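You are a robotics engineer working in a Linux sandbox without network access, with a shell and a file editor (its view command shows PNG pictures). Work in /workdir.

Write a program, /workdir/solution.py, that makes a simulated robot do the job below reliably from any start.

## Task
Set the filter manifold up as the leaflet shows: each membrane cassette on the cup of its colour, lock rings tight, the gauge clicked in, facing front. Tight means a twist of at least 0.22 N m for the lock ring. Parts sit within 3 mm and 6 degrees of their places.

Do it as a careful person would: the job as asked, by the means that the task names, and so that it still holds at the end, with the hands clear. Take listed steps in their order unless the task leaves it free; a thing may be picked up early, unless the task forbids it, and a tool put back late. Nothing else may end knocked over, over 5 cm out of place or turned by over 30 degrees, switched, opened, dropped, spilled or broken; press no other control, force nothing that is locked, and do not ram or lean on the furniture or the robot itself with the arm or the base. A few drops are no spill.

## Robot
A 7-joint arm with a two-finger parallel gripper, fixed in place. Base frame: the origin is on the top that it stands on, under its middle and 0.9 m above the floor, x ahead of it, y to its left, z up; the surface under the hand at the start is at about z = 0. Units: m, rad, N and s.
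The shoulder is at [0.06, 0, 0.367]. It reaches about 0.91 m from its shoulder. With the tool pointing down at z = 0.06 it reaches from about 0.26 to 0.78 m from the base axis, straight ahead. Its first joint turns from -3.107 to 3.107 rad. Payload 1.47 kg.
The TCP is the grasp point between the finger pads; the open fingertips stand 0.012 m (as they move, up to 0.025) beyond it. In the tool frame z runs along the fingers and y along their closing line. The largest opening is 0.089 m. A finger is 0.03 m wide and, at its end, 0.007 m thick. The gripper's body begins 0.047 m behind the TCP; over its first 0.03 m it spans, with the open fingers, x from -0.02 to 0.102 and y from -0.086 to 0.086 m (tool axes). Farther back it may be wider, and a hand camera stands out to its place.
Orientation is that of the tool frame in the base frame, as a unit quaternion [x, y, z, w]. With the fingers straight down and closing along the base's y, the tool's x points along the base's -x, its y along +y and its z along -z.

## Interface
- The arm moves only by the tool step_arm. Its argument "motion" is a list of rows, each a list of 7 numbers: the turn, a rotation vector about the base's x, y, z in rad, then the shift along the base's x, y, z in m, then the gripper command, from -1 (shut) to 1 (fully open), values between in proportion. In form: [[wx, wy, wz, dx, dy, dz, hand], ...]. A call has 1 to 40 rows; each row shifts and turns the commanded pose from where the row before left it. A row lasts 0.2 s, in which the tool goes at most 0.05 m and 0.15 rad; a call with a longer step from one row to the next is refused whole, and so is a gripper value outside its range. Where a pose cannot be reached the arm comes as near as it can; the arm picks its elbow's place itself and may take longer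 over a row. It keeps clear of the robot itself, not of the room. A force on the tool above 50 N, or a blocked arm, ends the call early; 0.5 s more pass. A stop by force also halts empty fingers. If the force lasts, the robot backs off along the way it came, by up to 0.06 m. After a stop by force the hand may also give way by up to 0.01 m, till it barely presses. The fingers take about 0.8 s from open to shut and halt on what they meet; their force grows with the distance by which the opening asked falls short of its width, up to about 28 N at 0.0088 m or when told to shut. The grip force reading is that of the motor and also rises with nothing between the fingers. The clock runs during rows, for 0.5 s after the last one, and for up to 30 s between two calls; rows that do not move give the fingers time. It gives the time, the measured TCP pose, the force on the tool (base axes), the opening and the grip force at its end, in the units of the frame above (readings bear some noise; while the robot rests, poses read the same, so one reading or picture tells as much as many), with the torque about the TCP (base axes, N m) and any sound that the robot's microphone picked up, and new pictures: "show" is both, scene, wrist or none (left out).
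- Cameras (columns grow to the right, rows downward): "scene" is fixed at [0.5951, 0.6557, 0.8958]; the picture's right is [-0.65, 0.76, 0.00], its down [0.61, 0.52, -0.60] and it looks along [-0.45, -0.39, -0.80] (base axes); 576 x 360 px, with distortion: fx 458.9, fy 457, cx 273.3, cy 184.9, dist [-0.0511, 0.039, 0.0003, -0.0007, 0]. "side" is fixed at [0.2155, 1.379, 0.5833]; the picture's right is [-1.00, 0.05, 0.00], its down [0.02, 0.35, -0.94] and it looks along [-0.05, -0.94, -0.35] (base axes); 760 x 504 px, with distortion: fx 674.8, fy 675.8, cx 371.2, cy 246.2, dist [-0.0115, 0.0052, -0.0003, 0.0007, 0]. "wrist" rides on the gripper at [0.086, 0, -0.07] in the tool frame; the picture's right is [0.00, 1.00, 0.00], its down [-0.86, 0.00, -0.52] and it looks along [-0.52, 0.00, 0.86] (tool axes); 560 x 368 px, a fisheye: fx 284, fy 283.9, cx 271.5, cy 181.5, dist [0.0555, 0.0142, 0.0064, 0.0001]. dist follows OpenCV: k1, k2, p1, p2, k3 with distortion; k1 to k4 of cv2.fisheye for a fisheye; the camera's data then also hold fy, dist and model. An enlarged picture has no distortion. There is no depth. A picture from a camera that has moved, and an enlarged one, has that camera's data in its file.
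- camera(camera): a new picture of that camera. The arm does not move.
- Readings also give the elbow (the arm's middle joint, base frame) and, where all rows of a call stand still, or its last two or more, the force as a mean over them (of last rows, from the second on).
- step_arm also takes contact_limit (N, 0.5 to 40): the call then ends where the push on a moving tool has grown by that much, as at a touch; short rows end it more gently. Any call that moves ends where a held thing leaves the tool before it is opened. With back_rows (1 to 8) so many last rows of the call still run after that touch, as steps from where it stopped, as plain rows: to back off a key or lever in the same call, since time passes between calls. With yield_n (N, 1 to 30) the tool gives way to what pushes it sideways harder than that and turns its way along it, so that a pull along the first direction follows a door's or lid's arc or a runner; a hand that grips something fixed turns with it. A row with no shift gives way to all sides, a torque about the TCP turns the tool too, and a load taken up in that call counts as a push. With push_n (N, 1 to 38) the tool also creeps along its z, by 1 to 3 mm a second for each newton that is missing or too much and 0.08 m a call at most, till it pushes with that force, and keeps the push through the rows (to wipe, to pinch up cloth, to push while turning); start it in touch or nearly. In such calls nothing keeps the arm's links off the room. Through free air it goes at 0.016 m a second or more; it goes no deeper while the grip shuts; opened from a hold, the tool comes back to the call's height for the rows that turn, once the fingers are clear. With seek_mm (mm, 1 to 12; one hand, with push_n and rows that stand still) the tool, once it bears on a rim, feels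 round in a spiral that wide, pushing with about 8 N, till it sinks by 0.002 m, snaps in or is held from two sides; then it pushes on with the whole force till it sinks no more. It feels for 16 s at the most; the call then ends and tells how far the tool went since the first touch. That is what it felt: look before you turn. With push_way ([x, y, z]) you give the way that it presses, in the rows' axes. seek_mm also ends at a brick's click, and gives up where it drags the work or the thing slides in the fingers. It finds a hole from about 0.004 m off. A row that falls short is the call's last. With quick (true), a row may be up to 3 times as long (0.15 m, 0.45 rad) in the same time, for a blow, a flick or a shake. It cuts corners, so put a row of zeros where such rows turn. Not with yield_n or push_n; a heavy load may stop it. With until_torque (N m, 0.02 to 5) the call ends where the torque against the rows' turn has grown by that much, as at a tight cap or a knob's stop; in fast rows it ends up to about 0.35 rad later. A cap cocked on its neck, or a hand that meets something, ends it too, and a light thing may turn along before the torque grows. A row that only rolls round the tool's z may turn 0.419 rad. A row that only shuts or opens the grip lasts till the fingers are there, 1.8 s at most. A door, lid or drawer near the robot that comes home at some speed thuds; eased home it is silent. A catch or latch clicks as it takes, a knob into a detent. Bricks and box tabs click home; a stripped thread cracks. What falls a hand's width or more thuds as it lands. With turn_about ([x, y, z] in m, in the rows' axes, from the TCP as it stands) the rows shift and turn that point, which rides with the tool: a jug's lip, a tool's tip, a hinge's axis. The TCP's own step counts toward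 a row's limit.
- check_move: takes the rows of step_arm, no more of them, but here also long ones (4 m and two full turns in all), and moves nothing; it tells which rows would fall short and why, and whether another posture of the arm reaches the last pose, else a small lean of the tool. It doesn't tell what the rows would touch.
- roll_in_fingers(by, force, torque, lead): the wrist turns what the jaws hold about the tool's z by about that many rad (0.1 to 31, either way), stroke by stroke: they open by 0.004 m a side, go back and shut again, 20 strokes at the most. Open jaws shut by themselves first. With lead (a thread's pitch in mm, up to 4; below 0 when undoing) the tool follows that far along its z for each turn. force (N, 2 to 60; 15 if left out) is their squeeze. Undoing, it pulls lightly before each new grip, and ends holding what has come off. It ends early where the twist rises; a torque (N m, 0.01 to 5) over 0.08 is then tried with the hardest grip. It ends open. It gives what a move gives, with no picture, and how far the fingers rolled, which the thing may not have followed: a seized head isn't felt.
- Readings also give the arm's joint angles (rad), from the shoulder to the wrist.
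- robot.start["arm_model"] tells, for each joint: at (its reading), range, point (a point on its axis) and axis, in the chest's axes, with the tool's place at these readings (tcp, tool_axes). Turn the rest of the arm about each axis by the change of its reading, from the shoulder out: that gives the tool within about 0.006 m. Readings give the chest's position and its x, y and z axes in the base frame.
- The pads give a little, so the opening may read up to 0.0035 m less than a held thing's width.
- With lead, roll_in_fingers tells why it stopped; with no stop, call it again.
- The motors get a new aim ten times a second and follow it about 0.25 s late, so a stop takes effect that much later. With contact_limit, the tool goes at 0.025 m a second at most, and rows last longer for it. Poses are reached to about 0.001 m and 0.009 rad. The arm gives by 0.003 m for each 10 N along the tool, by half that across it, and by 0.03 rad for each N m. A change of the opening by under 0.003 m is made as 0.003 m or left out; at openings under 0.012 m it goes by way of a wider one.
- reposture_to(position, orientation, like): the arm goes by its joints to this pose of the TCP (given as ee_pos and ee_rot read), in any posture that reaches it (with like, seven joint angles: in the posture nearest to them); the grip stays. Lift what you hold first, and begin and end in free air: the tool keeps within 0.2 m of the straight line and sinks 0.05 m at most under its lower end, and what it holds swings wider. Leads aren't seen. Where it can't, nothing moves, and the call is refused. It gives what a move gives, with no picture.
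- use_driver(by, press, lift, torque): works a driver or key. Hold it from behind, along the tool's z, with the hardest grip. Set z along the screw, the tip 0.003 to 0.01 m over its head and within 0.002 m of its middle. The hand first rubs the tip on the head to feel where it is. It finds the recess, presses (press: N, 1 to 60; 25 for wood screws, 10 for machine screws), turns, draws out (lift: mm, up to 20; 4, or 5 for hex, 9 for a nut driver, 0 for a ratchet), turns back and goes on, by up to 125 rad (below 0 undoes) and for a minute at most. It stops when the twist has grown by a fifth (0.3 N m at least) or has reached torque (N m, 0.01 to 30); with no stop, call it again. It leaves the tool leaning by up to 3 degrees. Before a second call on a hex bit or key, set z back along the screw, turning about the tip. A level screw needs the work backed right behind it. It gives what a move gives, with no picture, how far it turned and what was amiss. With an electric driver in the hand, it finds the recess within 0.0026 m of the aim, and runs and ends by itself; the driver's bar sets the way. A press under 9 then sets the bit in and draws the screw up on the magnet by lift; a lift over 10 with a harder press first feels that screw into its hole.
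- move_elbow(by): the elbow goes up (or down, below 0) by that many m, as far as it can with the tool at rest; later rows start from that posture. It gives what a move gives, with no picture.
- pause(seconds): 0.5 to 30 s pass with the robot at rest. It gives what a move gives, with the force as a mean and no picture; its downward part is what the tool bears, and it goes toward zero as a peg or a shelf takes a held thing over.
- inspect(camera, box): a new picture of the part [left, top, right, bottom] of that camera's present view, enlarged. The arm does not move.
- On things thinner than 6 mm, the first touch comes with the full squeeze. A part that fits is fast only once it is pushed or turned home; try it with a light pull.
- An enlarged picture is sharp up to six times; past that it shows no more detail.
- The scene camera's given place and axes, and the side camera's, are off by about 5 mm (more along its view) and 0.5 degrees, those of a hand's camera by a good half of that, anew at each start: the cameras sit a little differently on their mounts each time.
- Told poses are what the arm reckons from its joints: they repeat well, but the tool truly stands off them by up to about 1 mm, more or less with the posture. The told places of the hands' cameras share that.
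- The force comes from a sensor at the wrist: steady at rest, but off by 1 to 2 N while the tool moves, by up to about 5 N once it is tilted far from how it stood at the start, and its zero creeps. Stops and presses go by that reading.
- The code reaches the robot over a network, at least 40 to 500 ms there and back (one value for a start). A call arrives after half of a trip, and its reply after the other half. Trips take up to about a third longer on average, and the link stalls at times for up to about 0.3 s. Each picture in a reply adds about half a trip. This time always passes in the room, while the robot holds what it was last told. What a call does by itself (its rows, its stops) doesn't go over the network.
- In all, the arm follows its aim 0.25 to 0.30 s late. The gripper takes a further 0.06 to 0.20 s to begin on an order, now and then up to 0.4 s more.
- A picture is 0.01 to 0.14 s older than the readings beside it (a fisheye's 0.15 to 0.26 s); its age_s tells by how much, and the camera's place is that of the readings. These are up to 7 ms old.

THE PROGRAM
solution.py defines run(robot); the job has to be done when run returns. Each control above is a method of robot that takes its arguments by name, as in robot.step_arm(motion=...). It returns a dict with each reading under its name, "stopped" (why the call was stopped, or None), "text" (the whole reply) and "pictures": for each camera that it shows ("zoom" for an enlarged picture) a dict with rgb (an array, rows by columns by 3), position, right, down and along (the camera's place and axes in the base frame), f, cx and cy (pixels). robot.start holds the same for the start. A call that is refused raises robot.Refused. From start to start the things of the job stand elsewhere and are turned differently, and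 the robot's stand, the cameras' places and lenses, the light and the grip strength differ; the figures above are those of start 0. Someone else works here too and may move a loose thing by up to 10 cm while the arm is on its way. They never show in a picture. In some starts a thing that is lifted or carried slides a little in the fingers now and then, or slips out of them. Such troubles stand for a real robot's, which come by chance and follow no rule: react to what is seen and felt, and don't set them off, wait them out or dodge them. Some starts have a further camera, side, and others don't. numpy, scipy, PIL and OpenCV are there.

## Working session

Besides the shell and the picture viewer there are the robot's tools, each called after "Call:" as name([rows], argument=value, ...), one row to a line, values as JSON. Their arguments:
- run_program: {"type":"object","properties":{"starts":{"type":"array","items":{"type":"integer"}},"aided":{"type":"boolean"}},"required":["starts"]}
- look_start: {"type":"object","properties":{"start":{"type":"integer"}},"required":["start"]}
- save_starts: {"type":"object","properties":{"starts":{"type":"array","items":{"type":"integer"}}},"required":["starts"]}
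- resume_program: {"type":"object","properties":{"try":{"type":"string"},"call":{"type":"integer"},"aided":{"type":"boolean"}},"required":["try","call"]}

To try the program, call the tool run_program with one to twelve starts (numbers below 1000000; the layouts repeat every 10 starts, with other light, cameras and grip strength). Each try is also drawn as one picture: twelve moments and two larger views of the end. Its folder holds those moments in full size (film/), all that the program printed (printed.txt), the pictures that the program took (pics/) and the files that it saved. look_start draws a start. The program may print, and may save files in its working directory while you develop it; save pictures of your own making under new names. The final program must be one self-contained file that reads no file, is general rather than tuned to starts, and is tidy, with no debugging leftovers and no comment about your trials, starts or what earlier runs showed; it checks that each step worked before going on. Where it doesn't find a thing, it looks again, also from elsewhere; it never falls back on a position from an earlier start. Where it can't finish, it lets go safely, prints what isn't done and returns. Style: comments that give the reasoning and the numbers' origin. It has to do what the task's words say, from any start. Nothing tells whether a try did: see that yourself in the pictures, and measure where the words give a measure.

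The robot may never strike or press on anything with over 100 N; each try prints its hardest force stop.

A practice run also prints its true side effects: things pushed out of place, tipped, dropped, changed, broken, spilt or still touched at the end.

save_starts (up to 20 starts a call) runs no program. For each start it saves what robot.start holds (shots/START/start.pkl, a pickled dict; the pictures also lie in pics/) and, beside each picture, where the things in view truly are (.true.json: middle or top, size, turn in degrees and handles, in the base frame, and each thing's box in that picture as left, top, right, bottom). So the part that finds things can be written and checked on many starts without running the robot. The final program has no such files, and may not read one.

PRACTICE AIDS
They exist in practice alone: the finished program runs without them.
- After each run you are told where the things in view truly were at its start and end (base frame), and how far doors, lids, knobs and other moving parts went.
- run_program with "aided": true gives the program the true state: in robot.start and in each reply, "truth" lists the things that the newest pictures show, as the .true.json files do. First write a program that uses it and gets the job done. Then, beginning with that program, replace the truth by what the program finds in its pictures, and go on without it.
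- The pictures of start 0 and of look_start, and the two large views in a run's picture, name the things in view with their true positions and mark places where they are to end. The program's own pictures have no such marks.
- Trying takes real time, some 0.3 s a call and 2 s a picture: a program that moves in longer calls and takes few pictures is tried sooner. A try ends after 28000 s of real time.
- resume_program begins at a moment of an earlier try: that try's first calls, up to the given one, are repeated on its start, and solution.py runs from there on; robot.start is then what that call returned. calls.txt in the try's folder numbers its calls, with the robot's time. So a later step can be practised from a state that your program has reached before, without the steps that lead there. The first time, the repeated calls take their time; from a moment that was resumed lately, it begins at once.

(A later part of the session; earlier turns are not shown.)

```bash
cd /workdir && cat src/a_head.py src/b_kin.py src/c_body.py src/d_arm.py
```

```text
"""Set up the three-cup filter manifold in the leaflet's order.

The wrist camera surveys the bench; then supports, cassettes, funnels, lock rings and the gauge are
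fitted one by one.  Each part is measured just before it is gripped, again in the fingers, and once
more on its seat.  Lengths are in metres and angles in radians unless a name or comment says mm.
"""
import copy
import heapq
from dataclasses import dataclass
from functools import cache, cached_property
from itertools import combinations, permutations

import cv2
import numpy as np
from scipy.optimize import least_squares
from scipy.spatial.transform import Rotation

MM = 0.001
UP = np.array([0.0, 0.0, 1.0])


class Failed(Exception):
    """A step did not work; the text says which and why."""


class Slipped(Failed):
    """The part in the fingers got away."""


def unit(v):
    return v / np.maximum(np.linalg.norm(v, axis=-1, keepdims=True), 1e-12)


def wrap(angle):
    return (angle + np.pi) % (2 * np.pi) - np.pi


def turn(axis, angle):
    """Rotation matrices about coordinate axis 0, 1 or 2, for one angle or an array of them."""
    angle = np.asarray(angle, float)
    i, j = (axis + 1) % 3, (axis + 2) % 3
    m = np.zeros(angle.shape + (3, 3))
    m[..., axis, axis] = 1
    m[..., i, i] = m[..., j, j] = np.cos(angle)
    m[..., j, i] = np.sin(angle)
    m[..., i, j] = -np.sin(angle)
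    return m


def rotation(vector):
    return Rotation.from_rotvec(vector).as_matrix()


def rotation_vector(matrix):
    return Rotation.from_matrix(matrix).as_rotvec()


def pose(axes=None, place=None):
    """4 x 4 transforms from axes (as columns) and places; either may be a stack."""
    axes = np.eye(3) if axes is None else np.asarray(axes, float)
    place = np.zeros(3) if place is None else np.asarray(place, float)
    m = np.zeros(np.broadcast_shapes(axes.shape[:-2], place.shape[:-1]) + (4, 4))
    m[..., :3, :3], m[..., :3, 3], m[..., 3, 3] = axes, place, 1
    return m


def shifted(frame, by):
    moved = frame.copy()
    moved[..., :3, 3] += by
    return moved


def carry(frame, points):
    """Points (n x 3) given in a frame, or in each of a stack of frames, in the frame's parent."""
    return np.asarray(points) @ np.swapaxes(frame[..., :3, :3], -1, -2) + frame[..., None, :3, 3]


def angle_between(a, b):
    return np.arccos(np.clip(np.sum(unit(a) * unit(b), axis=-1), -1, 1))


def in_line(places):
    """A level frame in the middle of some places, with x from the first to the last."""
    span = places[-1] - places[0]
    return pose(turn(2, np.arctan2(span[1], span[0])), np.mean(places, 0))


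# ---------------------------------------------------------------------------------------------
# Kinematics.  The lengths and ranges are those of robot.start["arm_model"].  The joints turn
# about z and y in turn; each entry of LINKS leads from one joint to the next.
# ---------------------------------------------------------------------------------------------
LINKS = np.array([[0.06, 0, 0.367], [0, 0, 0], [0, 0, 0.293], [0.0525, 0, 0],
                  [-0.0775, 0, 0.3425], [0, 0, 0], [-0.076, 0, 0.097]])
SHOULDER = LINKS[0]
FLANGE_TO_TCP = pose(turn(2, np.pi), [0, 0, 0.1498])
JOINT_LOW = np.array([-3.05, -2.02, -3.05, -0.05, -3.05, -1.65, -3.05])
JOINT_HIGH = np.array([3.05, 2.05, 3.05, 3.15, 3.05, 3.1, 3.05])


def link_frames(joints):
    """The frames of the seven links and, last, of the tool, for joint angles (... x 7)."""
    frames, frame = [], np.eye(4)
    for i in range(7):
        frame = frame @ pose(turn(2 - i % 2, joints[..., i]), LINKS[i])
        frames.append(frame)
    return frames + [frame @ FLANGE_TO_TCP]


def solve_joints(tool, last_joint):
    """Closed-form inverse kinematics with the last joint as the free parameter.

    The last joint fixes the wrist's centre, its distance from the shoulder fixes the elbow's bend,
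    and the forearm has to be square to the sixth axis.  That leaves two swivels of the elbow times
    two ways of the shoulder: the result is ... x 4 x 7, with NaN where there is no solution.
    """
    link6 = tool[..., :3, :3] @ turn(2, -np.pi - np.asarray(last_joint))
    reach = tool[..., :3, 3] - link6 @ (LINKS[6] + FLANGE_TO_TCP[:3, 3]) - SHOULDER
    upper, fore = LINKS[2] + LINKS[3], LINKS[4]
    lengths = np.linalg.norm([upper, fore], axis=1)
    found = []
    with np.errstate(invalid="ignore", divide="ignore"):
        bend = np.arccos((np.sum(reach ** 2, -1) - np.sum(lengths ** 2)) / (2 * lengths.prod()))
        q4 = bend + np.arctan2(upper[0], upper[2]) - np.arctan2(fore[0], fore[2])
        chord = upper + turn(1, q4) @ fore
        lead = (q4 - np.arctan2(chord[..., 0], chord[..., 2]))[..., None]
        line, sixth = unit(reach), link6[..., 1]
        along = np.sum(line * sixth, -1, keepdims=True)
        across = unit(sixth - along * line)
        share = -along / np.tan(lead) / np.sqrt(1 - along ** 2)
        for swivel in (1, -1):
            side = share * across + swivel * np.sqrt(1 - share ** 2) * np.cross(line, across)
            forearm, hinge = line * np.cos(lead) + side * np.sin(lead), np.cross(line, side)
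            link4 = np.stack([np.cross(hinge, forearm), hinge, forearm], -1)
            s, w = link4 @ turn(1, -q4), np.swapaxes(link4, -1, -2) @ link6
            q5, q6 = np.arctan2(-w[..., 0, 1], w[..., 1, 1]), np.arctan2(-w[..., 2, 0], w[..., 2, 2])
            for way in (1, -1):
                q1 = np.arctan2(way * s[..., 1, 2], way * s[..., 0, 2])
                q2 = way * np.arccos(np.clip(s[..., 2, 2], -1, 1))
                q3 = np.arctan2(way * s[..., 2, 1], -way * s[..., 2, 0])
                found.append(np.stack(np.broadcast_arrays(q1, q2, q3, q4, q5, q6, wrap(last_joint)), -1))
    return np.stack(found, -2)


def joint_room(joints):
    """How far the nearest joint is from the end of its range (negative beyond it)."""
    return np.nan_to_num(np.minimum(joints - JOINT_LOW, JOINT_HIGH - joints).min(-1), nan=-1.0)


def follow(joints, tool):
    """Postures that reach `tool` from nearby ones with the least joint motion; NaN where none does."""
    for _ in range(7):
        frames = np.stack(link_frames(joints), -3)
        hand = frames[..., 7, :3, :]
        axes = np.stack([frames[..., i, :3, 2 - i % 2] for i in range(7)], -2)
        rates = np.concatenate([np.cross(axes, hand[..., None, :, 3] - frames[..., :7, :3, 3]), 0.3 * axes], -1)
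        twist = np.cross(hand[..., :3], tool[..., :3, :3], axis=-2).sum(-1) / 2
        miss = np.concatenate([tool[..., :3, 3] - hand[..., 3], 0.3 * twist], -1)
        step = rates @ np.linalg.solve(np.swapaxes(rates, -1, -2) @ rates + 2e-5 * np.eye(6), miss[..., None])
        joints = joints + np.clip(step[..., 0], -0.3, 0.3)
    return np.where(np.linalg.norm(miss, axis=-1, keepdims=True) < 0.3 * MM, joints, np.nan)


# ---------------------------------------------------------------------------------------------
# Room to move.  The robot is a set of balls (x, y, z, radius), everything else boxes and drums.
# The sizes are from the robot's description and from measuring it in the fixed cameras' pictures.
# ---------------------------------------------------------------------------------------------
FULL_OPENING = 0.0888
PAD_HALF_WIDTH, PAD_LENGTH, PAD_THICKNESS = 15 * MM, 38 * MM, 7 * MM
ARM_BALLS = [np.array(link) * MM for link in (
    [(0, 0, -80, 46), (0, 0, 0, 50), (0, -45, 0, 48)],
    [(0, -80, 0, 44), (0, -75, 55, 44), (0, -45, 100, 44), (0, -10, 140, 44), (0, 0, 195, 44)],
    [(15, 0, -45, 44), (52, 10, 0, 44), (52, -40, 0, 44)],
    [(0, -75, 0, 42), (-40, -70, 40, 40), (-77, -50, 80, 40), (-77, 0, 100, 40), (-77, 0, 165, 39)],
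    [(0, 0, -120, 39), (0, 25, -70, 38), (0, 45, 0, 38)],
    [(0, 0, 0, 40), (-76, 0, -5, 41), (-76, 0, 50, 40)])]


@dataclass(eq=False)
class Solid:
    """A box with these half sizes, or a drum (radius, half height), to be kept `margin` clear."""
    frame: np.ndarray
    half: tuple
    margin: float = 2 * MM

    def distance(self, points):
        p = np.abs((points - self.frame[:3, 3]) @ self.frame[:3, :3])
        x, y, z = p[..., 0], p[..., 1], p[..., 2]
        over = [a - b for a, b in zip((np.hypot(x, y), z) if len(self.half) == 2 else (x, y, z), self.half)]
        outside = np.sqrt(sum(np.maximum(o, 0) ** 2 for o in over))
        return outside + np.minimum(np.maximum.reduce(over), 0) - self.margin


def box(frame, low, high, margin=2 * MM):
    low, high = np.array(low, float), np.array(high, float)
    return Solid(frame @ pose(place=(low + high) / 2), tuple((high - low) / 2), margin)


def drum(frame, radius, low, high, margin=2 * MM):
    return Solid(frame @ pose(place=[0, 0, (low + high) / 2]), (radius, (high - low) / 2), margin)


# The stand: plate, foot, flange, column and mast, with the margins that the robot's controller keeps.
STAND = [box(pose(), (-0.14, -0.125, 0.064), (0.135, 0.215, 0.10), 5 * MM),
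         drum(pose(), 0.11, 0, 0.064, 9 * MM),
         drum(pose(place=[0.06, 0, 0]), 0.063, 0.10, 0.112, 9 * MM),
         drum(pose(place=[0.06, 0, 0]), 0.047, 0.10, 0.30, 9 * MM),
         drum(pose(place=[-0.11, 0.175, 0]), 0.03, 0.10, 0.55, 15 * MM),
         drum(pose(place=[-0.11, 0.175, 0]), 0.08, 0.55, 0.85, 15 * MM)]
BENCH = box(pose(), (-3, -3, -1), (3, 3, 0), 1.9 * MM)


def fingertip(opening):
    """How far the fingertips stand beyond the TCP: they swing on 55 mm links, from 12 to 25 mm."""
    return np.sqrt(0.055 ** 2 - (opening / 2 - 0.009) ** 2) - 0.030


def hand_balls(opening):
    """The gripper and its camera in the tool frame.  Corners that matter are balls of radius 0."""
    y, z = opening / 2 / MM, fingertip(opening) / MM
    finger = [(x, y + 3.5, z - back, 3.5) for x in (-11.5, -4, 4, 11.5) for back in (3.5, 14, 24, 34.5)]
    finger += [(x, y + out, z, 0) for x in (-15, -7, 0, 7, 15) for out in (0, 7)]
    finger += [(0, y + 7, z - back, 7) for back in (16, 28, 40)]
    finger += [(x, y + 14, z - back, 0) for x in (-7, 7) for back in (9, 24, 39)]
    finger += [(0, y + 10 + 9 * k, z - 44 - 10 * k, 9) for k in range(4)]
    finger += [(0, y / 2 + 36, z / 2 - 84, 10)]
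    body = [(x, y, -57, 10) for x in (-12, 0, 12) for y in range(-42, 43, 14)]
    body += [(0, y, -78, 26) for y in (-27, 0, 27)] + [(0, y, -105, 33) for y in (-19, 19)]
    body += [(0, 0, -135, 41), (0, 0, -170, 40), (-40, 0, -92, 15), (-40, 0, -110, 15)]
    body += [(-55, y, z, 0) for y in (-18, 18) for z in (-80, -122)]
    camera = [(x, y, z, 0) for x, z in ((75, -76), (97, -63), (110, -85), (88, -98)) for y in (-13, 13)]
    camera += [(92.5, 0, -81, 14), (50, 0, -130, 7), (65, 0, -115, 7), (78, 0, -102, 7)]
    return np.r_[finger, np.array(finger) * [1, -1, 1, 1], body, camera] * MM


def gap(centres, radii, solids, far=0.06):
    """The least distance of each set of balls (... x n x 3) from the solids, counted up to `far`."""
    least = np.full(centres.shape[:-2], far)
    middle = centres.mean(-2)
    spread = np.linalg.norm(centres - middle[..., None, :], axis=-1).max(-1) + radii.max()
    for solid in solids:
        near = solid.distance(middle) - spread < least
        if near.any():
            least[near] = np.minimum(least[near], (solid.distance(centres[near]) - radii).min(-1))
    return least


def hand_gap(tools, balls, solids):
    return gap(carry(tools, balls[:, :3]), balls[:, 3], solids)


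def arm_gap(joints, balls, solids):
    """The least distance of the arm from the solids and from itself; `balls` ride on the tool."""
    frames = link_frames(joints)
    large = balls[(balls[:, 3] >= 9 * MM) & (balls[:, 2] > -0.15) & (balls[:, 3] != 10 * MM)]
    links = [(carry(frame, b[:, :3]), b[:, 3]) for frame, b in zip(frames[:6] + frames[7:], ARM_BALLS + [large])]

    def joined(*numbers):
        return (np.concatenate([links[i][0] for i in numbers], -2), np.concatenate([links[i][1] for i in numbers]))

    least = gap(*joined(2, 3, 4, 5), solids)
    for (a, ra), (b, rb) in ((joined(0, 1), joined(4, 5, 6)), (joined(3, 4), joined(6))):
        apart = np.linalg.norm(a[..., :, None, :] - b[..., None, :, :], axis=-1) - ra[:, None] - rb
        least = np.minimum(least, apart.min((-1, -2)) - 6 * MM)
    return least


def crowding(distance, roomy):
    """A cost that is 0 from `roomy` on, 1 at a touch and infinite beyond it."""
    return np.where(distance < 0, np.inf, (1 - np.minimum(distance / roomy, 1)) ** 2)


def rough_postures(tools, now):
    """All postures for tool poses (... x 4 x 4) and their costs, with no regard to obstacles.

    The wrist is tried all round the tool's axis.  Near the stand only a wrist that is turned
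    sideways or inward reaches; elsewhere the plain posture with the elbow up is the cheapest.
    """
    outward = np.einsum("...i,...ij->...j", tools[..., :3, 3] - SHOULDER, tools[..., :3, :3])
    last_joint = np.radians(np.arange(0, 360, 8)) - np.arctan2(outward[..., 1], outward[..., 0])[..., None]
    q = solve_joints(tools[..., None, :, :], last_joint).reshape(*tools.shape[:-2], 4 * 45, 7)
    cost = crowding(joint_room(q) - 0.03, 0.25)
    valid = np.isfinite(cost)
    frames = link_frames(q[valid])
    cost[valid] += angle_between(frames[3][:, :3, 1], np.cross(UP, frames[4][:, :3, 3] - SHOULDER))
    cost[valid] += 0.15 * np.abs(q[valid][:, [2, 4]]).sum(1) + 0.1 * np.abs(q[valid] - now).max(1, initial=0)
    return q, cost


def posture_path(tools, balls, solids, now):
    """The best posture for a short move through `tools`, as (cost, joints at each pose)."""
    q, cost = rough_postures(tools[-1], now)
    order = np.argsort(cost)[:min(30, np.isfinite(cost).sum())]
    if not len(order):
        return np.inf, None
    path = [q[order]]
    for tool in tools[-2::-1]:
        path.insert(0, follow(np.nan_to_num(path[0]), tool))
    cost = cost[order] + crowding(joint_room(np.array(path)).min(0) - 0.02, 0.25)
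    path = np.nan_to_num(path)
    cost += 0.5 * np.abs(np.diff(path[..., :6], axis=0)).max((0, 2), initial=0)
    cost += 2 * crowding(arm_gap(path, balls, solids).min(0), 0.03)
    return cost.min(), path[:, cost.argmin()]


def detours(start, goal):
    """Postures worth going by: both ends raised, and plain ones high over the bench."""
    nodes = []
    for joints in (start, goal):
        tool = link_frames(joints)[-1]
        bearing = np.arctan2(tool[1, 3], tool[0, 3] - SHOULDER[0])
        nodes += [[bearing, -0.3, 0, bend, 0, np.pi + 0.3 - bend, joints[6]] for bend in (2.2, 2.5)]
        nodes += [[bearing, -0.45, 0, 2.3, *joints[4:]], [joints[0], joints[1] / 2, joints[2], 2.2, *joints[4:]]]
        for rise in (0.04, 0.08, 0.14, 0.22):
            postures, costs = rough_postures(shifted(tool, rise * UP), joints)
            if np.isfinite(costs).any():
                joints = min(postures[np.isfinite(costs)], key=lambda q: np.linalg.norm(q - joints))
                nodes.append(joints)
    return np.array(nodes)


def route(start, goal, balls, solids, floor, scatter=0.0):
    """Waypoints between two postures, joined by straight moves in joint space; None if there are none.

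    It is the shortest way through a small graph of detours, to which `scatter` adds random ones.
    Away from its ends the hand keeps 25 mm from everything and above `floor`.
    """
    def room(joints):
        tools = link_frames(joints)[-1]
        lowest = (carry(tools, balls[:, :3])[..., 2] - balls[:, 3]).min(-1)
        return np.minimum(hand_gap(tools, balls, solids), arm_gap(joints, balls, solids)), lowest, tools[:, :3, 3]

    end_room, end_low, ends = room(np.array([start, goal]))

    def clear(joints):
        free, lowest, places = room(joints)
        away = np.linalg.norm(places[:, None] - ends, axis=-1)
        aside = np.linalg.norm(places[:, None, :2] - ends[:, :2], axis=-1)
        needed = np.minimum(0.025, (np.minimum(end_room, 0.01) - 3 * MM + 0.1 * away).min(1))
        return (free >= needed) & (lowest >= np.minimum(floor, (end_low - 0.01 + aside).min(1)))

    def passable(a, b):
        steps = np.linspace(a, b, int(np.abs(b - a).max() / 0.035) + 2)
        return clear(steps[::8]).all() and clear(steps).all()

    nodes = detours(start, goal)
    if scatter:
        nodes = np.r_[nodes, np.random.default_rng().normal(np.tile(nodes, (4, 1)), scatter)]
    nodes = nodes[joint_room(nodes) > 0.02]
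    nodes = [start, goal, *nodes[clear(nodes)]]
    queue, done = [(0.0, 0.0, [0])], set()
    while queue:
        _, length, path = heapq.heappop(queue)
        here = path[-1]
        if here in done or (len(path) > 1 and not passable(nodes[path[-2]], nodes[here])):
            continue
        if here == 1:
            return [nodes[i] for i in path[1:]]
        done.add(here)
        for i in set(range(len(nodes))) - done:
            so_far = length + np.abs(nodes[i] - nodes[here]).max() + 0.3
            heapq.heappush(queue, (so_far + np.abs(goal - nodes[i]).max(), so_far, path + [i]))
    return None


# ---------------------------------------------------------------------------------------------
# The arm.
# ---------------------------------------------------------------------------------------------
class Arm:
    """Moves in absolute poses.  The robot's rows are relative, so the commanded pose is tracked."""

    def __init__(self, robot):
        self.robot = robot
        self.state = robot.start
        self.aim = self.tool
        self.opening = self.width
        self.at_rest = False
        self.holding = None  # the width of what the fingers hold
        self.heard = ""

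    @property
    def tool(self):
        return pose(Rotation.from_quat(self.state["ee_rot"]).as_matrix(), self.state["ee_pos"])

    @property
    def joints(self):
        return np.array(self.state["joint angles"])

    @property
    def width(self):
        return self.state["grip_width"]

    def note(self, reply):
        """Take in a reply; False if the robot stopped early.  Fingers that close on mean a lost part."""
        self.state, self.at_rest = reply, False
        self.heard += str(reply.get("heard") or "")
        if reply["stopped"]:
            self.aim = self.tool
        if self.holding is not None and (self.width < self.holding - 7 * MM or "left the tool" in str(reply["stopped"])):
            raise Slipped("the part slipped out of the fingers")
        return not reply["stopped"]

    def rest(self):
        """Wait till the arm stands still: it follows 0.3 s late, and pictures are up to 0.26 s old."""
        if not self.at_rest:
            self.note(self.robot.pause(seconds=0.5))
            self.at_rest = True

    def rows(self, start, end, step, step_angle):
        shift, spin = end[:3, 3] - start[:3, 3], rotation_vector(end[:3, :3] @ start[:3, :3].T)
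        count = int(max(1, np.ceil(np.linalg.norm(shift) / step), np.ceil(np.linalg.norm(spin) / step_angle)))
        return [np.r_[spin / count, shift / count, 2 * self.opening / FULL_OPENING - 1].tolist()] * count

    def move(self, target, step=0.02, step_angle=0.14, **limits):
        """Go straight to a pose, in rows of at most these steps; False if the robot stopped on the way."""
        rows, self.aim = self.rows(self.aim, target, step, step_angle), target
        return all(self.note(self.robot.step_arm(motion=rows[i:i + 40], **limits)) for i in range(0, len(rows), 40))

    def grip(self, opening):
        self.opening = float(np.clip(opening, 0, FULL_OPENING))
        self.move(self.aim)

    def reaches(self, targets):
        """Whether the controller can go straight through these poses from the present posture."""
        rows = [self.rows(a, b, np.inf, np.inf)[0] for a, b in zip([self.aim, *targets], targets)]
        return "would fall short" not in self.robot.check_move(motion=rows)

    def repose(self, joints):
        tool = link_frames(joints)[-1]
        try:
            reply = self.robot.reposture_to(position=tool[:3, 3].tolist(), like=joints.tolist(),
                                            orientation=Rotation.from_matrix(tool[:3, :3]).as_quat().tolist())
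        except self.robot.Refused:
            return False
        self.aim = tool
        if not self.note(reply):
            raise Failed("the arm was stopped on its way")
        return True

    def pass_through(self, waypoint):
        """The controller does not see the room, so it gets legs so short that they leave it no choice of its own."""
        legs = int(np.ceil((np.abs(waypoint - self.joints) / [1.2, 0.8, 1.2, 0.8, 1.6, 1.2, 6.2]).max() + 1e-6))
        for joints in np.linspace(self.joints, waypoint, legs + 1)[1:]:
            # Near a singular posture it may refuse a leg and yet take the same way in smaller steps.
            if not (self.repose(joints) or [self.repose(q) for q in np.linspace(self.joints, joints, 6)[1:]][-1]):
                return False
        return True

    def travel(self, goal, balls, solids, floor):
        """Go to a posture round the solids; False if there is no way or the robot would not take it."""
        for scatter in (0, 0.2, 0.4):
            waypoints = route(self.joints, goal, balls, solids, floor, scatter)
            if waypoints and all(self.pass_through(waypoint) for waypoint in waypoints):
                return True
        return False
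```

```bash
cd /workdir && cat src/e_see.py src/f_parts.py
```

```text
# ---------------------------------------------------------------------------------------------
# Seeing.  Every part is made of turned shapes, so its outline in a picture is a few circles and
# wall lines.  Poses are found by how well the picture's edges run along that outline, which
# depends little on light or colour cast.
# ---------------------------------------------------------------------------------------------
class Lathe:
    """A turned shape, in mm: its section (r, z), the circles that show as edges, and its walls."""
    CELL = 0.25 * MM

    def __init__(self, section, rims, walls=(), frame=None):
        self.rims, self.walls = np.array(rims) * MM, np.array(walls).reshape(-1, 3) * MM
        self.frame = pose() if frame is None else frame
        self.opaque = np.zeros((400, 128), np.uint8)
        if section:
            cells = np.round(np.array(section) * MM / self.CELL).astype(np.int32) + [0, 8]
            cv2.fillPoly(self.opaque, [cells], 1)
            self.opaque = cv2.erode(self.opaque, np.ones((3, 3), np.uint8))

    def outline(self, eye, spacing):
        """Points on the outline as seen from `eye`, and its direction at each, in the shape's frame."""
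        points, along = [], []
        for radius, z in self.rims:
            a = np.linspace(0, 2 * np.pi, max(10, int(2 * np.pi * radius / spacing)), endpoint=False) + z / MM
            points.append(np.c_[radius * np.cos(a), radius * np.sin(a), np.full(len(a), z)])
            along.append(np.c_[-np.sin(a), np.cos(a), 0 * a])
        for radius, low, high in self.walls:
            if np.hypot(*eye[:2]) > radius:
                z = np.linspace(low, high, int((high - low) / spacing) + 3)[1:-1]
                for side in (-1, 1):
                    a = np.arctan2(eye[1], eye[0]) + side * np.arccos(radius / np.hypot(*eye[:2]))
                    points.append(np.c_[0 * z + radius * np.cos(a), 0 * z + radius * np.sin(a), z])
                    along.append(np.tile(UP, (len(z), 1)))
        return np.concatenate(points), np.concatenate(along)

    def hides(self, points, eye):
        """Whether the shape stands between points and the eye, both in the shape's frame."""
        way = unit(eye - points)
        nearest = np.maximum(np.sum(([0, 0, 0.04] - points) * way, -1) - 0.05, 0)
        steps = points[:, None] + way[:, None] * (nearest[:, None] + np.arange(0.7, 100, 1.4) * MM)[..., None]
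        column = np.minimum(np.hypot(steps[..., 0], steps[..., 1]) / self.CELL + 0.5, 127).astype(int)
        row = np.clip(steps[..., 2] / self.CELL + 8.5, 0, 399).astype(int)
        return self.opaque[row, column].any(1)


def blocks(solid, points, eye):
    """Whether a solid, taken as a box, stands between points and the eye."""
    half = np.array(solid.half if len(solid.half) == 3 else (solid.half[0], *solid.half))
    into = np.linalg.inv(solid.frame)
    start, end = carry(into, points), carry(into, np.atleast_2d(eye))
    way = end - start + 1e-12
    first, second = (-half - start) / way, (half - start) / way
    return np.maximum(np.minimum(first, second).max(1), 0) < np.minimum(np.maximum(first, second).min(1), 1)


def finger_boxes(tool, opening):
    """What the fingers hide from the wrist camera: pads, ribs and links, with 1 mm to spare."""
    y, z = opening / 2 / MM, fingertip(opening) / MM
    sizes = [((-16, y - 0.5, z - 40), (16, y + 8, z + 1)), ((-9, y + 5, z - 50), (9, y + 16, z - 7)),
             ((-18, y - 4, z - 90), (18, y + 50, z - 38))]
    return [box(tool @ pose(turn(2, side)), np.array(low) * MM, np.array(high) * MM)
            for side in (0, np.pi) for low, high in sizes]


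def sample(image, pixels):
    flat = pixels.reshape(-1, pixels.shape[-2], 2).astype(np.float32)
    return cv2.remap(image, flat, None, cv2.INTER_LINEAR).reshape(*pixels.shape[:-1], -1)


CAMERA_ON_TOOL = pose(turn(1, -0.5440) @ turn(2, np.pi / 2), [0.086, 0, -0.07])  # as the robot tells it


class View:
    """A picture of the wrist camera.  `mount` is how the camera truly sits, against its told place."""

    def __init__(self, picture, opening, mount, leaflets=()):
        self.rgb, self.mount, self.leaflets = picture["rgb"], mount, leaflets
        axes = np.column_stack([picture["right"], picture["down"], picture["along"]])
        self.told = pose(Rotation.from_matrix(axes).as_matrix(), picture["position"])
        self.tool = self.told @ np.linalg.inv(CAMERA_ON_TOOL)
        self.focal = np.array([picture["f"], picture.get("fy", picture["f"])])
        self.centre = np.array([picture["cx"], picture["cy"]])
        self.fisheye = picture["dist"] if picture.get("model") == "fisheye" else None
        self.size = np.array(self.rgb.shape[1::-1])
        self.light = max(float(np.percentile(self.rgb[::4, ::4].max(2), 70)), 1.0)
        self.screens = finger_boxes(self.tool, opening) + [STAND[0], STAND[3]]
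        self.fields = {}

    @property
    def frame(self):
        return self.told @ self.mount

    @property
    def eye(self):
        return self.frame[:3, 3]

    def pixels(self, local):
        """Pixels of points that are given in the camera's axes."""
        x, y, z = local[..., 0], local[..., 1], local[..., 2]
        if self.fisheye is None:
            scale = 1 / np.maximum(z, 1e-4)
        else:
            aside = np.maximum(np.hypot(x, y), 1e-9)
            angle = np.minimum(np.arctan2(aside, z), 1.4)
            scale = angle * np.polyval([*self.fisheye[::-1], 1], angle ** 2) / aside
        return np.stack([x * scale, y * scale], -1) * self.focal + self.centre

    def project(self, points):
        frame = self.frame
        return self.pixels((points - frame[:3, 3]) @ frame[:3, :3])

    def rays(self, pixels):
        """Directions, in the base frame, of pixels of a wide picture."""
        flat = (pixels - self.centre) / self.focal
        angle = bent = np.linalg.norm(flat, axis=-1, keepdims=True)
        for _ in range(12):
            angle = (angle + bent / np.polyval([*self.fisheye[::-1], 1], angle ** 2)) / 2
        return np.c_[unit(flat) * np.sin(angle), np.cos(angle)] @ self.frame[:3, :3].T

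    def shows(self, points, border=3):
        pixels = self.project(points)
        seen = np.all((pixels > border) & (pixels < self.size - border), -1)
        for solid in [*self.screens, *self.leaflets]:
            seen &= ~blocks(solid, points, self.eye)
        return seen

    def pixel_size(self, point):
        return np.linalg.norm(point - self.eye) / self.focal[0]

    def edges(self, blur):
        """The colour structure tensor as (strength, strength cos 2a, strength sin 2a) and its noise.

        Logarithms make the strength a contrast, the same in shade as in light.  Smoothing the
        tensor merges the two flanks of a thin line into one ridge along its middle.
        """
        if blur not in self.fields:
            image = cv2.GaussianBlur(np.log(self.rgb.astype(np.float32) + 25), (0, 0), 0.7 * blur)
            gx, gy = (cv2.Sobel(image, cv2.CV_32F, *order, scale=blur / 8) for order in ((1, 0), (0, 1)))
            xx, yy, xy = (gx * gx).sum(2), (gy * gy).sum(2), (gx * gy).sum(2)
            tensor = cv2.GaussianBlur(np.dstack([xx + yy, xx - yy, 2 * xy]), (0, 0), 0.8 * blur)
            self.fields[blur] = tensor, max(6 * float(np.percentile(tensor[..., 0], 30)), 0.012 ** 2)
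        return self.fields[blur]

    def grain(self, blur):
        """Edge directions alone: each clear edge counts as 1, whatever its contrast."""
        if ("grain", blur) not in self.fields:
            tensor, noise = self.edges(blur)
            self.fields["grain", blur] = tensor[..., 1:] / (tensor[..., :1] + noise)
        return self.fields["grain", blur]

    def outline(self, shape, frame, spacing, others=()):
        """The visible outline of a shape: points, their pixels' normals, and the visible share."""
        eye, found = self.eye, []
        for lathe in shape:
            at = frame @ lathe.frame
            points, along = lathe.outline(carry(np.linalg.inv(at), [eye])[0], spacing)
            found.append(np.c_[carry(at, points), along @ at[:3, :3].T])
        found = np.concatenate(found)
        counts = []
        for group in ([(shape, frame)], others):
            for lathes, at in group:
                for lathe in lathes:
                    into = np.linalg.inv(at @ lathe.frame)
                    found = found[~lathe.hides(carry(into, found[:, :3]), carry(into, [eye])[0])]
            counts.append(len(found))
        points, along = np.hsplit(found[self.shows(found[:, :3])], 2)
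        run = unit(self.project(points + 0.1 * MM * along) - self.project(points))
        return points, run[:, ::-1] * [1, -1], len(points) / max(counts[0], 1)


def match(views, shape, frame, offsets, step, others=()):
    """How well edges run along the outline for each offset of the pose: about 0 by chance, 1 at best.

    `step` is the offsets' spacing; edges are blurred to it, so that none is stepped over.
    """
    total, weight = np.zeros(len(offsets)), 0.0
    for view in views:
        size = view.pixel_size(frame[:3, 3])
        if np.any(np.abs(view.project(frame[:3, 3]) - view.size / 2) > view.size / 2 + 0.1 / size):
            continue
        points, normals, share = view.outline(shape, frame, 3 * MM + step, others)
        if share < 0.25:
            continue
        blur = float(2 ** (np.round(2 * np.log2(max(0.6 * step / size, 0.7))) / 2))
        seen = view.frame
        local = ((points - seen[:3, 3]) @ seen[:3, :3])[None] + (offsets @ seen[:3, :3])[:, None]
        wanted = np.c_[normals[:, 0] ** 2 - normals[:, 1] ** 2, 2 * normals[:, 0] * normals[:, 1]]
        grain = sample(view.grain(blur), view.pixels(local.astype(np.float32)))
        total += share / size * np.einsum("opk,pk->o", grain, wanted) / len(points)
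        weight += share / size
    return total / max(weight, 1e-9)


def grid(reach, step, axes=np.eye(3)[:2]):
    ticks = np.arange(-round(reach / step), round(reach / step) + 1) * step
    return np.stack(np.meshgrid(*[ticks] * len(axes), indexing="ij"), -1).reshape(-1, len(axes)) @ axes


def nudged(frame, change):
    """A pose shifted by change[:3] and turned about its own origin by the rotation vector change[3:]."""
    return pose(rotation(change[3:]) @ frame[:3, :3], frame[:3, 3] + change[:3])


def edge_marks(view, shape, frame, reach, others=()):
    """For each outline point the best edge within `reach` across it: (point in the shape's frame,
    normal, edge pixel, weight).  Nearer edges are preferred, as chamfers put rims side by side."""
    points, normals, _ = view.outline(shape, frame, 1.2 * MM, others)
    if not len(points):
        return points, normals, normals, np.zeros(0)
    size = view.pixel_size(frame[:3, 3])
    tensor, noise = view.edges(1.4 if size < 0.5 * MM else 0.7)
    span = np.ceil(max(reach / size, 1.5))
    across = np.arange(-span - 0.5, span + 0.6, 0.5)
    pixels = view.project(points)
    t = sample(tensor, pixels[:, None] + normals[:, None] * across[:, None])
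    nx, ny = normals.T[:, :, None]
    aligned = np.maximum(t[..., 1] * (nx ** 2 - ny ** 2) + t[..., 2] * 2 * nx * ny, 0)
    left, middle, right = np.sqrt(aligned[:, :-2]), np.sqrt(aligned[:, 1:-1]), np.sqrt(aligned[:, 2:])
    peak = (middle >= left) & (middle > right) & (aligned[:, 1:-1] > 0.6 * t[:, 1:-1, 0])
    rows, best = np.arange(len(points)), np.argmax(peak * middle * np.exp(-(across[1:-1] / span) ** 2 * 1.5), 1)
    left, middle, right, peak = (a[rows, best] for a in (left, middle, right, peak))
    found = across[1:-1][best] + peak * 0.25 * (right - left) / np.maximum(2 * middle - left - right, 1e-9)
    weight = peak * middle ** 2 / (middle ** 2 + noise)
    return carry(np.linalg.inv(frame), points), normals, pixels + normals * found[:, None], weight


def edge_misses(view, frame, marks):
    """Weighted distances of marked edges from the outline at this pose, in mm on the part."""
    points, normals, pixels, weight = marks
    miss = np.sum((view.project(carry(frame, points)) - pixels) * normals, 1)
    return miss * weight * view.pixel_size(frame[:3, 3]) / MM


def refine(views, shape, frame, spread, others=()):
    """Fit a pose to the edges.  `spread` (6 x n) spans its freedom, each column as long as is likely.

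    Returns the pose and the share of its visible outline that has an edge on it.  The edges' errors
    of about 0.1 mm go together, so however many there are, they count as three measurements.
    """
    change = np.zeros(spread.shape[1])
    for reach in (1.2, 0.7, 0.5):
        marks = [edge_marks(view, shape, nudged(frame, spread @ change), reach * MM, others) for view in views]
        weights = np.concatenate([m[3] for m in marks])

        def misses(x):
            return np.concatenate([edge_misses(v, nudged(frame, spread @ x), m) for v, m in zip(views, marks)])

        scale = reach / 3
        worth = np.sqrt(3 / (weights @ weights + 1)) / 0.1
        change = least_squares(lambda x: np.r_[worth * scale * np.arctan(misses(x) / scale), x], change, max_nfev=12).x
    on_edge = weights * (np.abs(misses(change)) < 0.3 * weights)
    return nudged(frame, spread @ change), on_edge.sum() / max(len(weights), 30)


def freedom(aside, up, tilt, spin=0.0):
    """A spread for `refine`: mm along the bench and upward, rad about level axes and the upright one."""
    spread = np.diag([aside * MM, aside * MM, up * MM, tilt, tilt, spin])
    return spread[:, spread.any(0)]


def climb(views, shape, frame, steps, axes=np.eye(3)[:2], others=()):
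    """The best match near a pose, from searches of (reach, step) in mm in turn; returns (score, pose)."""
    for reach, step in np.array(steps) * MM:
        offsets = grid(reach, step, axes)
        scores = match(views, shape, frame, offsets, step, others)
        frame = shifted(frame, offsets[np.argmax(scores - 0.1 * np.linalg.norm(offsets, axis=1))])
    return scores.max(), frame


def paint(views, shape, frame, circles, at=None):
    """Hue, saturation and brightness (the picture's light parts count as 1) on circles of a shape."""
    found = [np.zeros((0, 3))]
    for view in views:
        points = view.outline([Lathe(None, circles, frame=at)], frame, 2 * MM, [(shape, frame)])[0]
        if len(points):
            rgb = sample(view.rgb, view.project(points)[None]).astype(np.float32)
            found.append(cv2.cvtColor(rgb / view.light, cv2.COLOR_RGB2HSV)[0])
    return np.concatenate(found)


# ---------------------------------------------------------------------------------------------
# The parts, measured in enlarged pictures.  Each has its origin under its foot and z up its axis.
# ---------------------------------------------------------------------------------------------
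SUPPORT_SHAPE = [Lathe([(0, 0), (5, 0), (5, 14), (16, 14), (16, 34), (14, 34), (12.8, 32.8), (12.8, 30), (0, 30)],
                       [(16, 34), (13.9, 34), (12.85, 32.8), (12.9, 29.6), (16, 14.5), (5, 0)], [(16, 14, 34), (5, 0, 14)])]
CASSETTE_SHAPE = [Lathe([(0, 0), (12.5, 0), (12.5, 10.3), (11.8, 11), (0, 11)],
                        [(9.1, 11.1), (12.5, 10.2), (12.5, 0)], [(12.5, 0, 10)])]
FUNNEL_SHAPE = [Lathe(None, [(14.6, z) for z in np.arange(27.7, 74, 9)] + [(18.5, 1), (18.5, 9)], [(14.4, 10, 75)])]
RING_SHAPE = [Lathe([(22, 0), (26, 0), (26, 30), (25, 31), (15.2, 31), (15.2, 25), (22, 25)],
                    [(26, 30), (15.2, 30.5), (26, 0), (21.4, 1)], [(26, 0, 30)])]
GAUGE_SHAPE = [Lathe([(0, 0), (4, 0), (4, 12), (8, 12), (8, 24), (0, 24)], [(4, 0), (8, 12)], [(4, 0, 12), (8, 12, 23)]),
               Lathe([(0, 0), (20, 0), (20, 20), (0, 20)], [(20, 0.7), (20, 19.3), (17.5, 20)], [(20, 0, 20)],
                     pose(turn(0, np.pi / 2), [0, 10 * MM, 43 * MM]))]
CUP_SHAPE = [Lathe([(0, 47), (21, 47), (21, 75), (18, 75), (16.5, 73.3), (16.5, 62.7), (7, 62.7), (5.6, 61), (5.6, 50), (0, 50)],
                   [(21.1, 74.5), (18, 74.9), (16.5, 73.3), (6.95, 62.85), (5.5, 61.2), (21.2, 61.2), (21.2, 47.4)], [(21.2, 48, 74)])]
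PORT_SHAPE = [Lathe([(4.2, 38), (9, 38), (9, 54), (5.7, 54), (4.2, 52.5)], [(9, 53.5), (5.6, 54), (4.4, 52.6)], [(9, 42, 53)])]


def drums(*sizes, frame=pose()):
    return [drum(frame, *np.array(size) * MM) for size in sizes]


def placed(things, frame):
    """Copies of lathes or solids whose frames were given in `frame`."""
    copies = [copy.copy(thing) for thing in things]
    for thing in copies:
        thing.frame = frame @ thing.frame
    return copies


@dataclass(frozen=True)
class Hold:
    """A way to hold a part, in mm: the width between the pads, the stretch of the part's axis beside
    which they may bear, and the hand's turn about that axis (for a part that isn't round)."""
    width: float
    band: tuple
    spin: float = 0.0


@dataclass(eq=False)
class Kind:
    """A kind of part.  Heights are those of its foot above the bench, in mm."""
    name: str
    shape: list
    bulk: list
    skin: list  # circles on its surface at which its shade is read
    shades: tuple
    holds: tuple
    rests: tuple  # the ways it can lie on the bench, the upright one first if it has one
    seat: float  # when fitted
    release: float  # when let go: the pads can't follow a support or cassette into its recess
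    entry: float  # when just clear of what it goes into or over
    clarity: float  # the least share of its outline that shows as an edge in an enlarged picture
    in_rack: float = 0  # in a hole of the rack; 0 if it has no stem

    @cached_property
    def corners(self):
        """Points round the ends and the middle of each of its drums."""
        a = np.radians(range(0, 360, 30))
        ring = np.concatenate([np.c_[np.cos(a), np.sin(a), 0 * a + z] for z in (-1, 0, 1)])
        return np.concatenate([carry(d.frame, ring * np.array(d.half)[[0, 0, 1]]) for d in self.bulk])

    @cached_property
    def middle(self):
        return np.array([0, 0, self.corners[:, 2].max() / 2])

    @cached_property
    def size(self):
        return np.linalg.norm(self.corners - self.middle, axis=1).max()

    def resting(self, axes, floor=0.0):
        """The pose with these axes in which it touches the floor and has its middle over the origin."""
        return pose(axes, [*-(axes @ self.middle)[:2], floor - (self.corners @ axes.T)[:, 2].min()])


def leans(*degrees):
    return tuple(turn(1, np.radians(degrees)))


COLOURS = {"red": 0, "yellow": 45, "blue": 220}  # hues in degrees
SUPPORT = Kind("support", SUPPORT_SHAPE, drums((5, 0, 14), (16, 14, 34)), [(15, 34.1), (16.1, 24)], ("grey", "light"),
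               (Hold(32, (14, 34)),), leans(52, 90, 180), seat=49, release=56, entry=75, clarity=0.55, in_rack=6)
CASSETTE = Kind("cassette", CASSETTE_SHAPE, drums((12.5, 0, 11)), [(11, 11.1), (12.6, 5)], tuple(COLOURS),
                (Hold(25, (0.5, 10.5)),), leans(0, 90, 180), seat=79, release=82.2, entry=83, clarity=0.6)
FUNNEL = Kind("funnel", FUNNEL_SHAPE, drums((18.5, 0, 9), (14.4, 9, 75)), [(14.4, 40)], ("grey", "light"),
              (Hold(29, (13, 74)),), leans(0, 93.5, 180), seat=84, release=85, entry=90, clarity=0.3)
RING = Kind("lock ring", RING_SHAPE, drums((26, 0, 31)), [(20.5, 31.1), (26.1, 15)], ("dark", "grey"),
            (Hold(52, (1, 30)),), leans(0, 90, 180), seat=69, release=75, entry=159, clarity=0.5)
GAUGE = Kind("gauge", GAUGE_SHAPE, drums((4, 0, 12), (8, 12, 24)) + drums((20, 0, 20), frame=GAUGE_SHAPE[1].frame),
             [(8.1, 18)], ("dark", "grey", "light", "yellow", "red"),
             tuple(Hold(*((40, (37, 49)) if k % 2 else (20, (26, 60))), k * np.pi / 2) for k in range(4)),
             (turn(0, np.pi / 2), *leans(112)), seat=42, release=42, entry=54, clarity=0.4, in_rack=8)
ORDER = (SUPPORT, CASSETTE, FUNNEL, RING, GAUGE)  # the leaflet's steps
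MANIFOLD_BULK = [box(pose(), np.array(low) * MM, np.array(high) * MM) for low, high in (
    ((-155, -16, 0), (155, 16, 44)), ((-175, -5, 20), (-155, 5, 38)),
    ((-138, -48, 0), (-112, 48, 18)), ((112, -48, 0), (138, 48, 18)))]
CUP_SPACING, PORT_OFFSET = 90 * MM, 142 * MM
HOLE_SPACING, RACK_WIDTH, RACK_HEIGHT = 60 * MM, 52 * MM, 20 * MM


@dataclass(eq=False)
class Part:
    kind: Kind
    frame: np.ndarray
    shade: str

    @property
    def middle(self):
        return carry(self.frame, [self.kind.middle])[0]


@dataclass(eq=False)
class Seat:
    """A cup (with its colour) or the gauge's port, and the kinds of part that have been fitted on it."""
    name: str
    frame: np.ndarray
    stack: list

    def place_of(self, height):
        return shifted(self.frame, height * MM * UP)

    @property
    def span(self):
        """The heights between which it shows, with what is on it."""
        tops = [kind.seat * MM + 2 * kind.middle[2] for kind in self.stack]
        return (0.038, max([0.054, *tops])) if self.name == "port" else (0.047, max([0.075, *tops]))

    @property
    def middle(self):
        return self.frame[:3, 3] + np.mean(self.span) * UP

    @property
    def size(self):
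        return np.hypot(np.ptp(self.span) / 2, 0.01 if self.name == "port" else 0.021)

    @property
    def shape(self):
        own = PORT_SHAPE if self.name == "port" else CUP_SHAPE
        return own + [lathe for kind in self.stack for lathe in placed(kind.shape, pose(place=kind.seat * MM * UP))]

    @property
    def solids(self):
        own = drums((9, 40, 54) if self.name == "port" else (21.2, 40, 75), frame=self.frame)
        return own + [solid for kind in self.stack for solid in placed(kind.bulk, self.place_of(kind.seat))]


class Fence:
    """The room in which the hand may move.  The shelf over the back of the bench is out of the camera's
    sight, so the hand keeps to the convex hull of the work (plus its own 0.17 m) and 0.55 m round the column."""
    WAYS = turn(2, np.radians(range(0, 360, 15)))[:, :, 0]

    def __init__(self, points):
        self.reach = np.max([self.WAYS @ SHOULDER + 0.55] + [self.WAYS @ point + 0.17 for point in points], 0)

    def distance(self, points):
        return (self.reach - points @ self.WAYS.T).min(-1)


class Bench:
    """What is known of the bench.  The manifold's x points to its port, and its front is on its -y side."""

    def __init__(self):
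        self.leaflets, self.seats, self.loose = [], [], []
        self.manifold = None
        self.holes = []  # places on the bench under the rack's holes
        self.bare = np.zeros((0, 3))  # spots of empty bench to put a part down on

    def set_manifold(self, places, names):
        """Note where the cups and, last, the port are."""
        self.manifold = in_line(places[:3])
        self.seats = [Seat(name, pose(self.manifold[:3, :3], place), []) for name, place in zip(names, places)]

    def add(self, part):
        self.loose.append(part)
        if part.kind.in_rack and part.frame[2, 2] > 0.95:
            hole = part.frame[:3, 3] * [1, 1, 0]
            self.holes = [other for other in self.holes if np.linalg.norm(other - hole) > HOLE_SPACING / 2] + [hole]

    def missing(self, kind):
        """How many parts of a kind are neither fitted nor known to lie somewhere."""
        known = sum(kind in seat.stack for seat in self.seats) + sum(part.kind is kind for part in self.loose)
        return (1 if kind is GAUGE else 3) - known

    def fixtures(self):
        """The manifold's body and the rack, which is known piece by piece from its holes."""
        solids = [] if self.manifold is None else placed(MANIFOLD_BULK, self.manifold)
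        for hole in self.holes:
            nearest = sorted(self.holes, key=lambda other: np.linalg.norm(other - hole))[:2]
            half = np.array([HOLE_SPACING, RACK_WIDTH, RACK_HEIGHT]) / 2
            solids.append(Solid(pose(in_line(nearest)[:3, :3], hole + half * UP), tuple(half)))
        return solids

    def things(self, without=None):
        return (self.fixtures() + [solid for seat in self.seats for solid in seat.solids]
                + [solid for part in self.loose if part is not without for solid in placed(part.kind.bulk, part.frame)])

    def solids(self, without=None):
        fence = Fence([thing.frame[:3, 3] for thing in self.loose + self.seats])
        return self.things(without) + self.leaflets + STAND + [BENCH, fence]

    def shapes(self, near, without=None):
        """The shapes that may hide something at a point, as (shape, frame), but for the one in the frame `without`."""
        shapes = [(seat.shape, seat.frame) for seat in self.seats] + [(p.kind.shape, p.frame) for p in self.loose]
        return [(shape, frame) for shape, frame in shapes
                if frame is not without and np.linalg.norm((frame[:3, 3] - near)[:2]) < 0.11]
```

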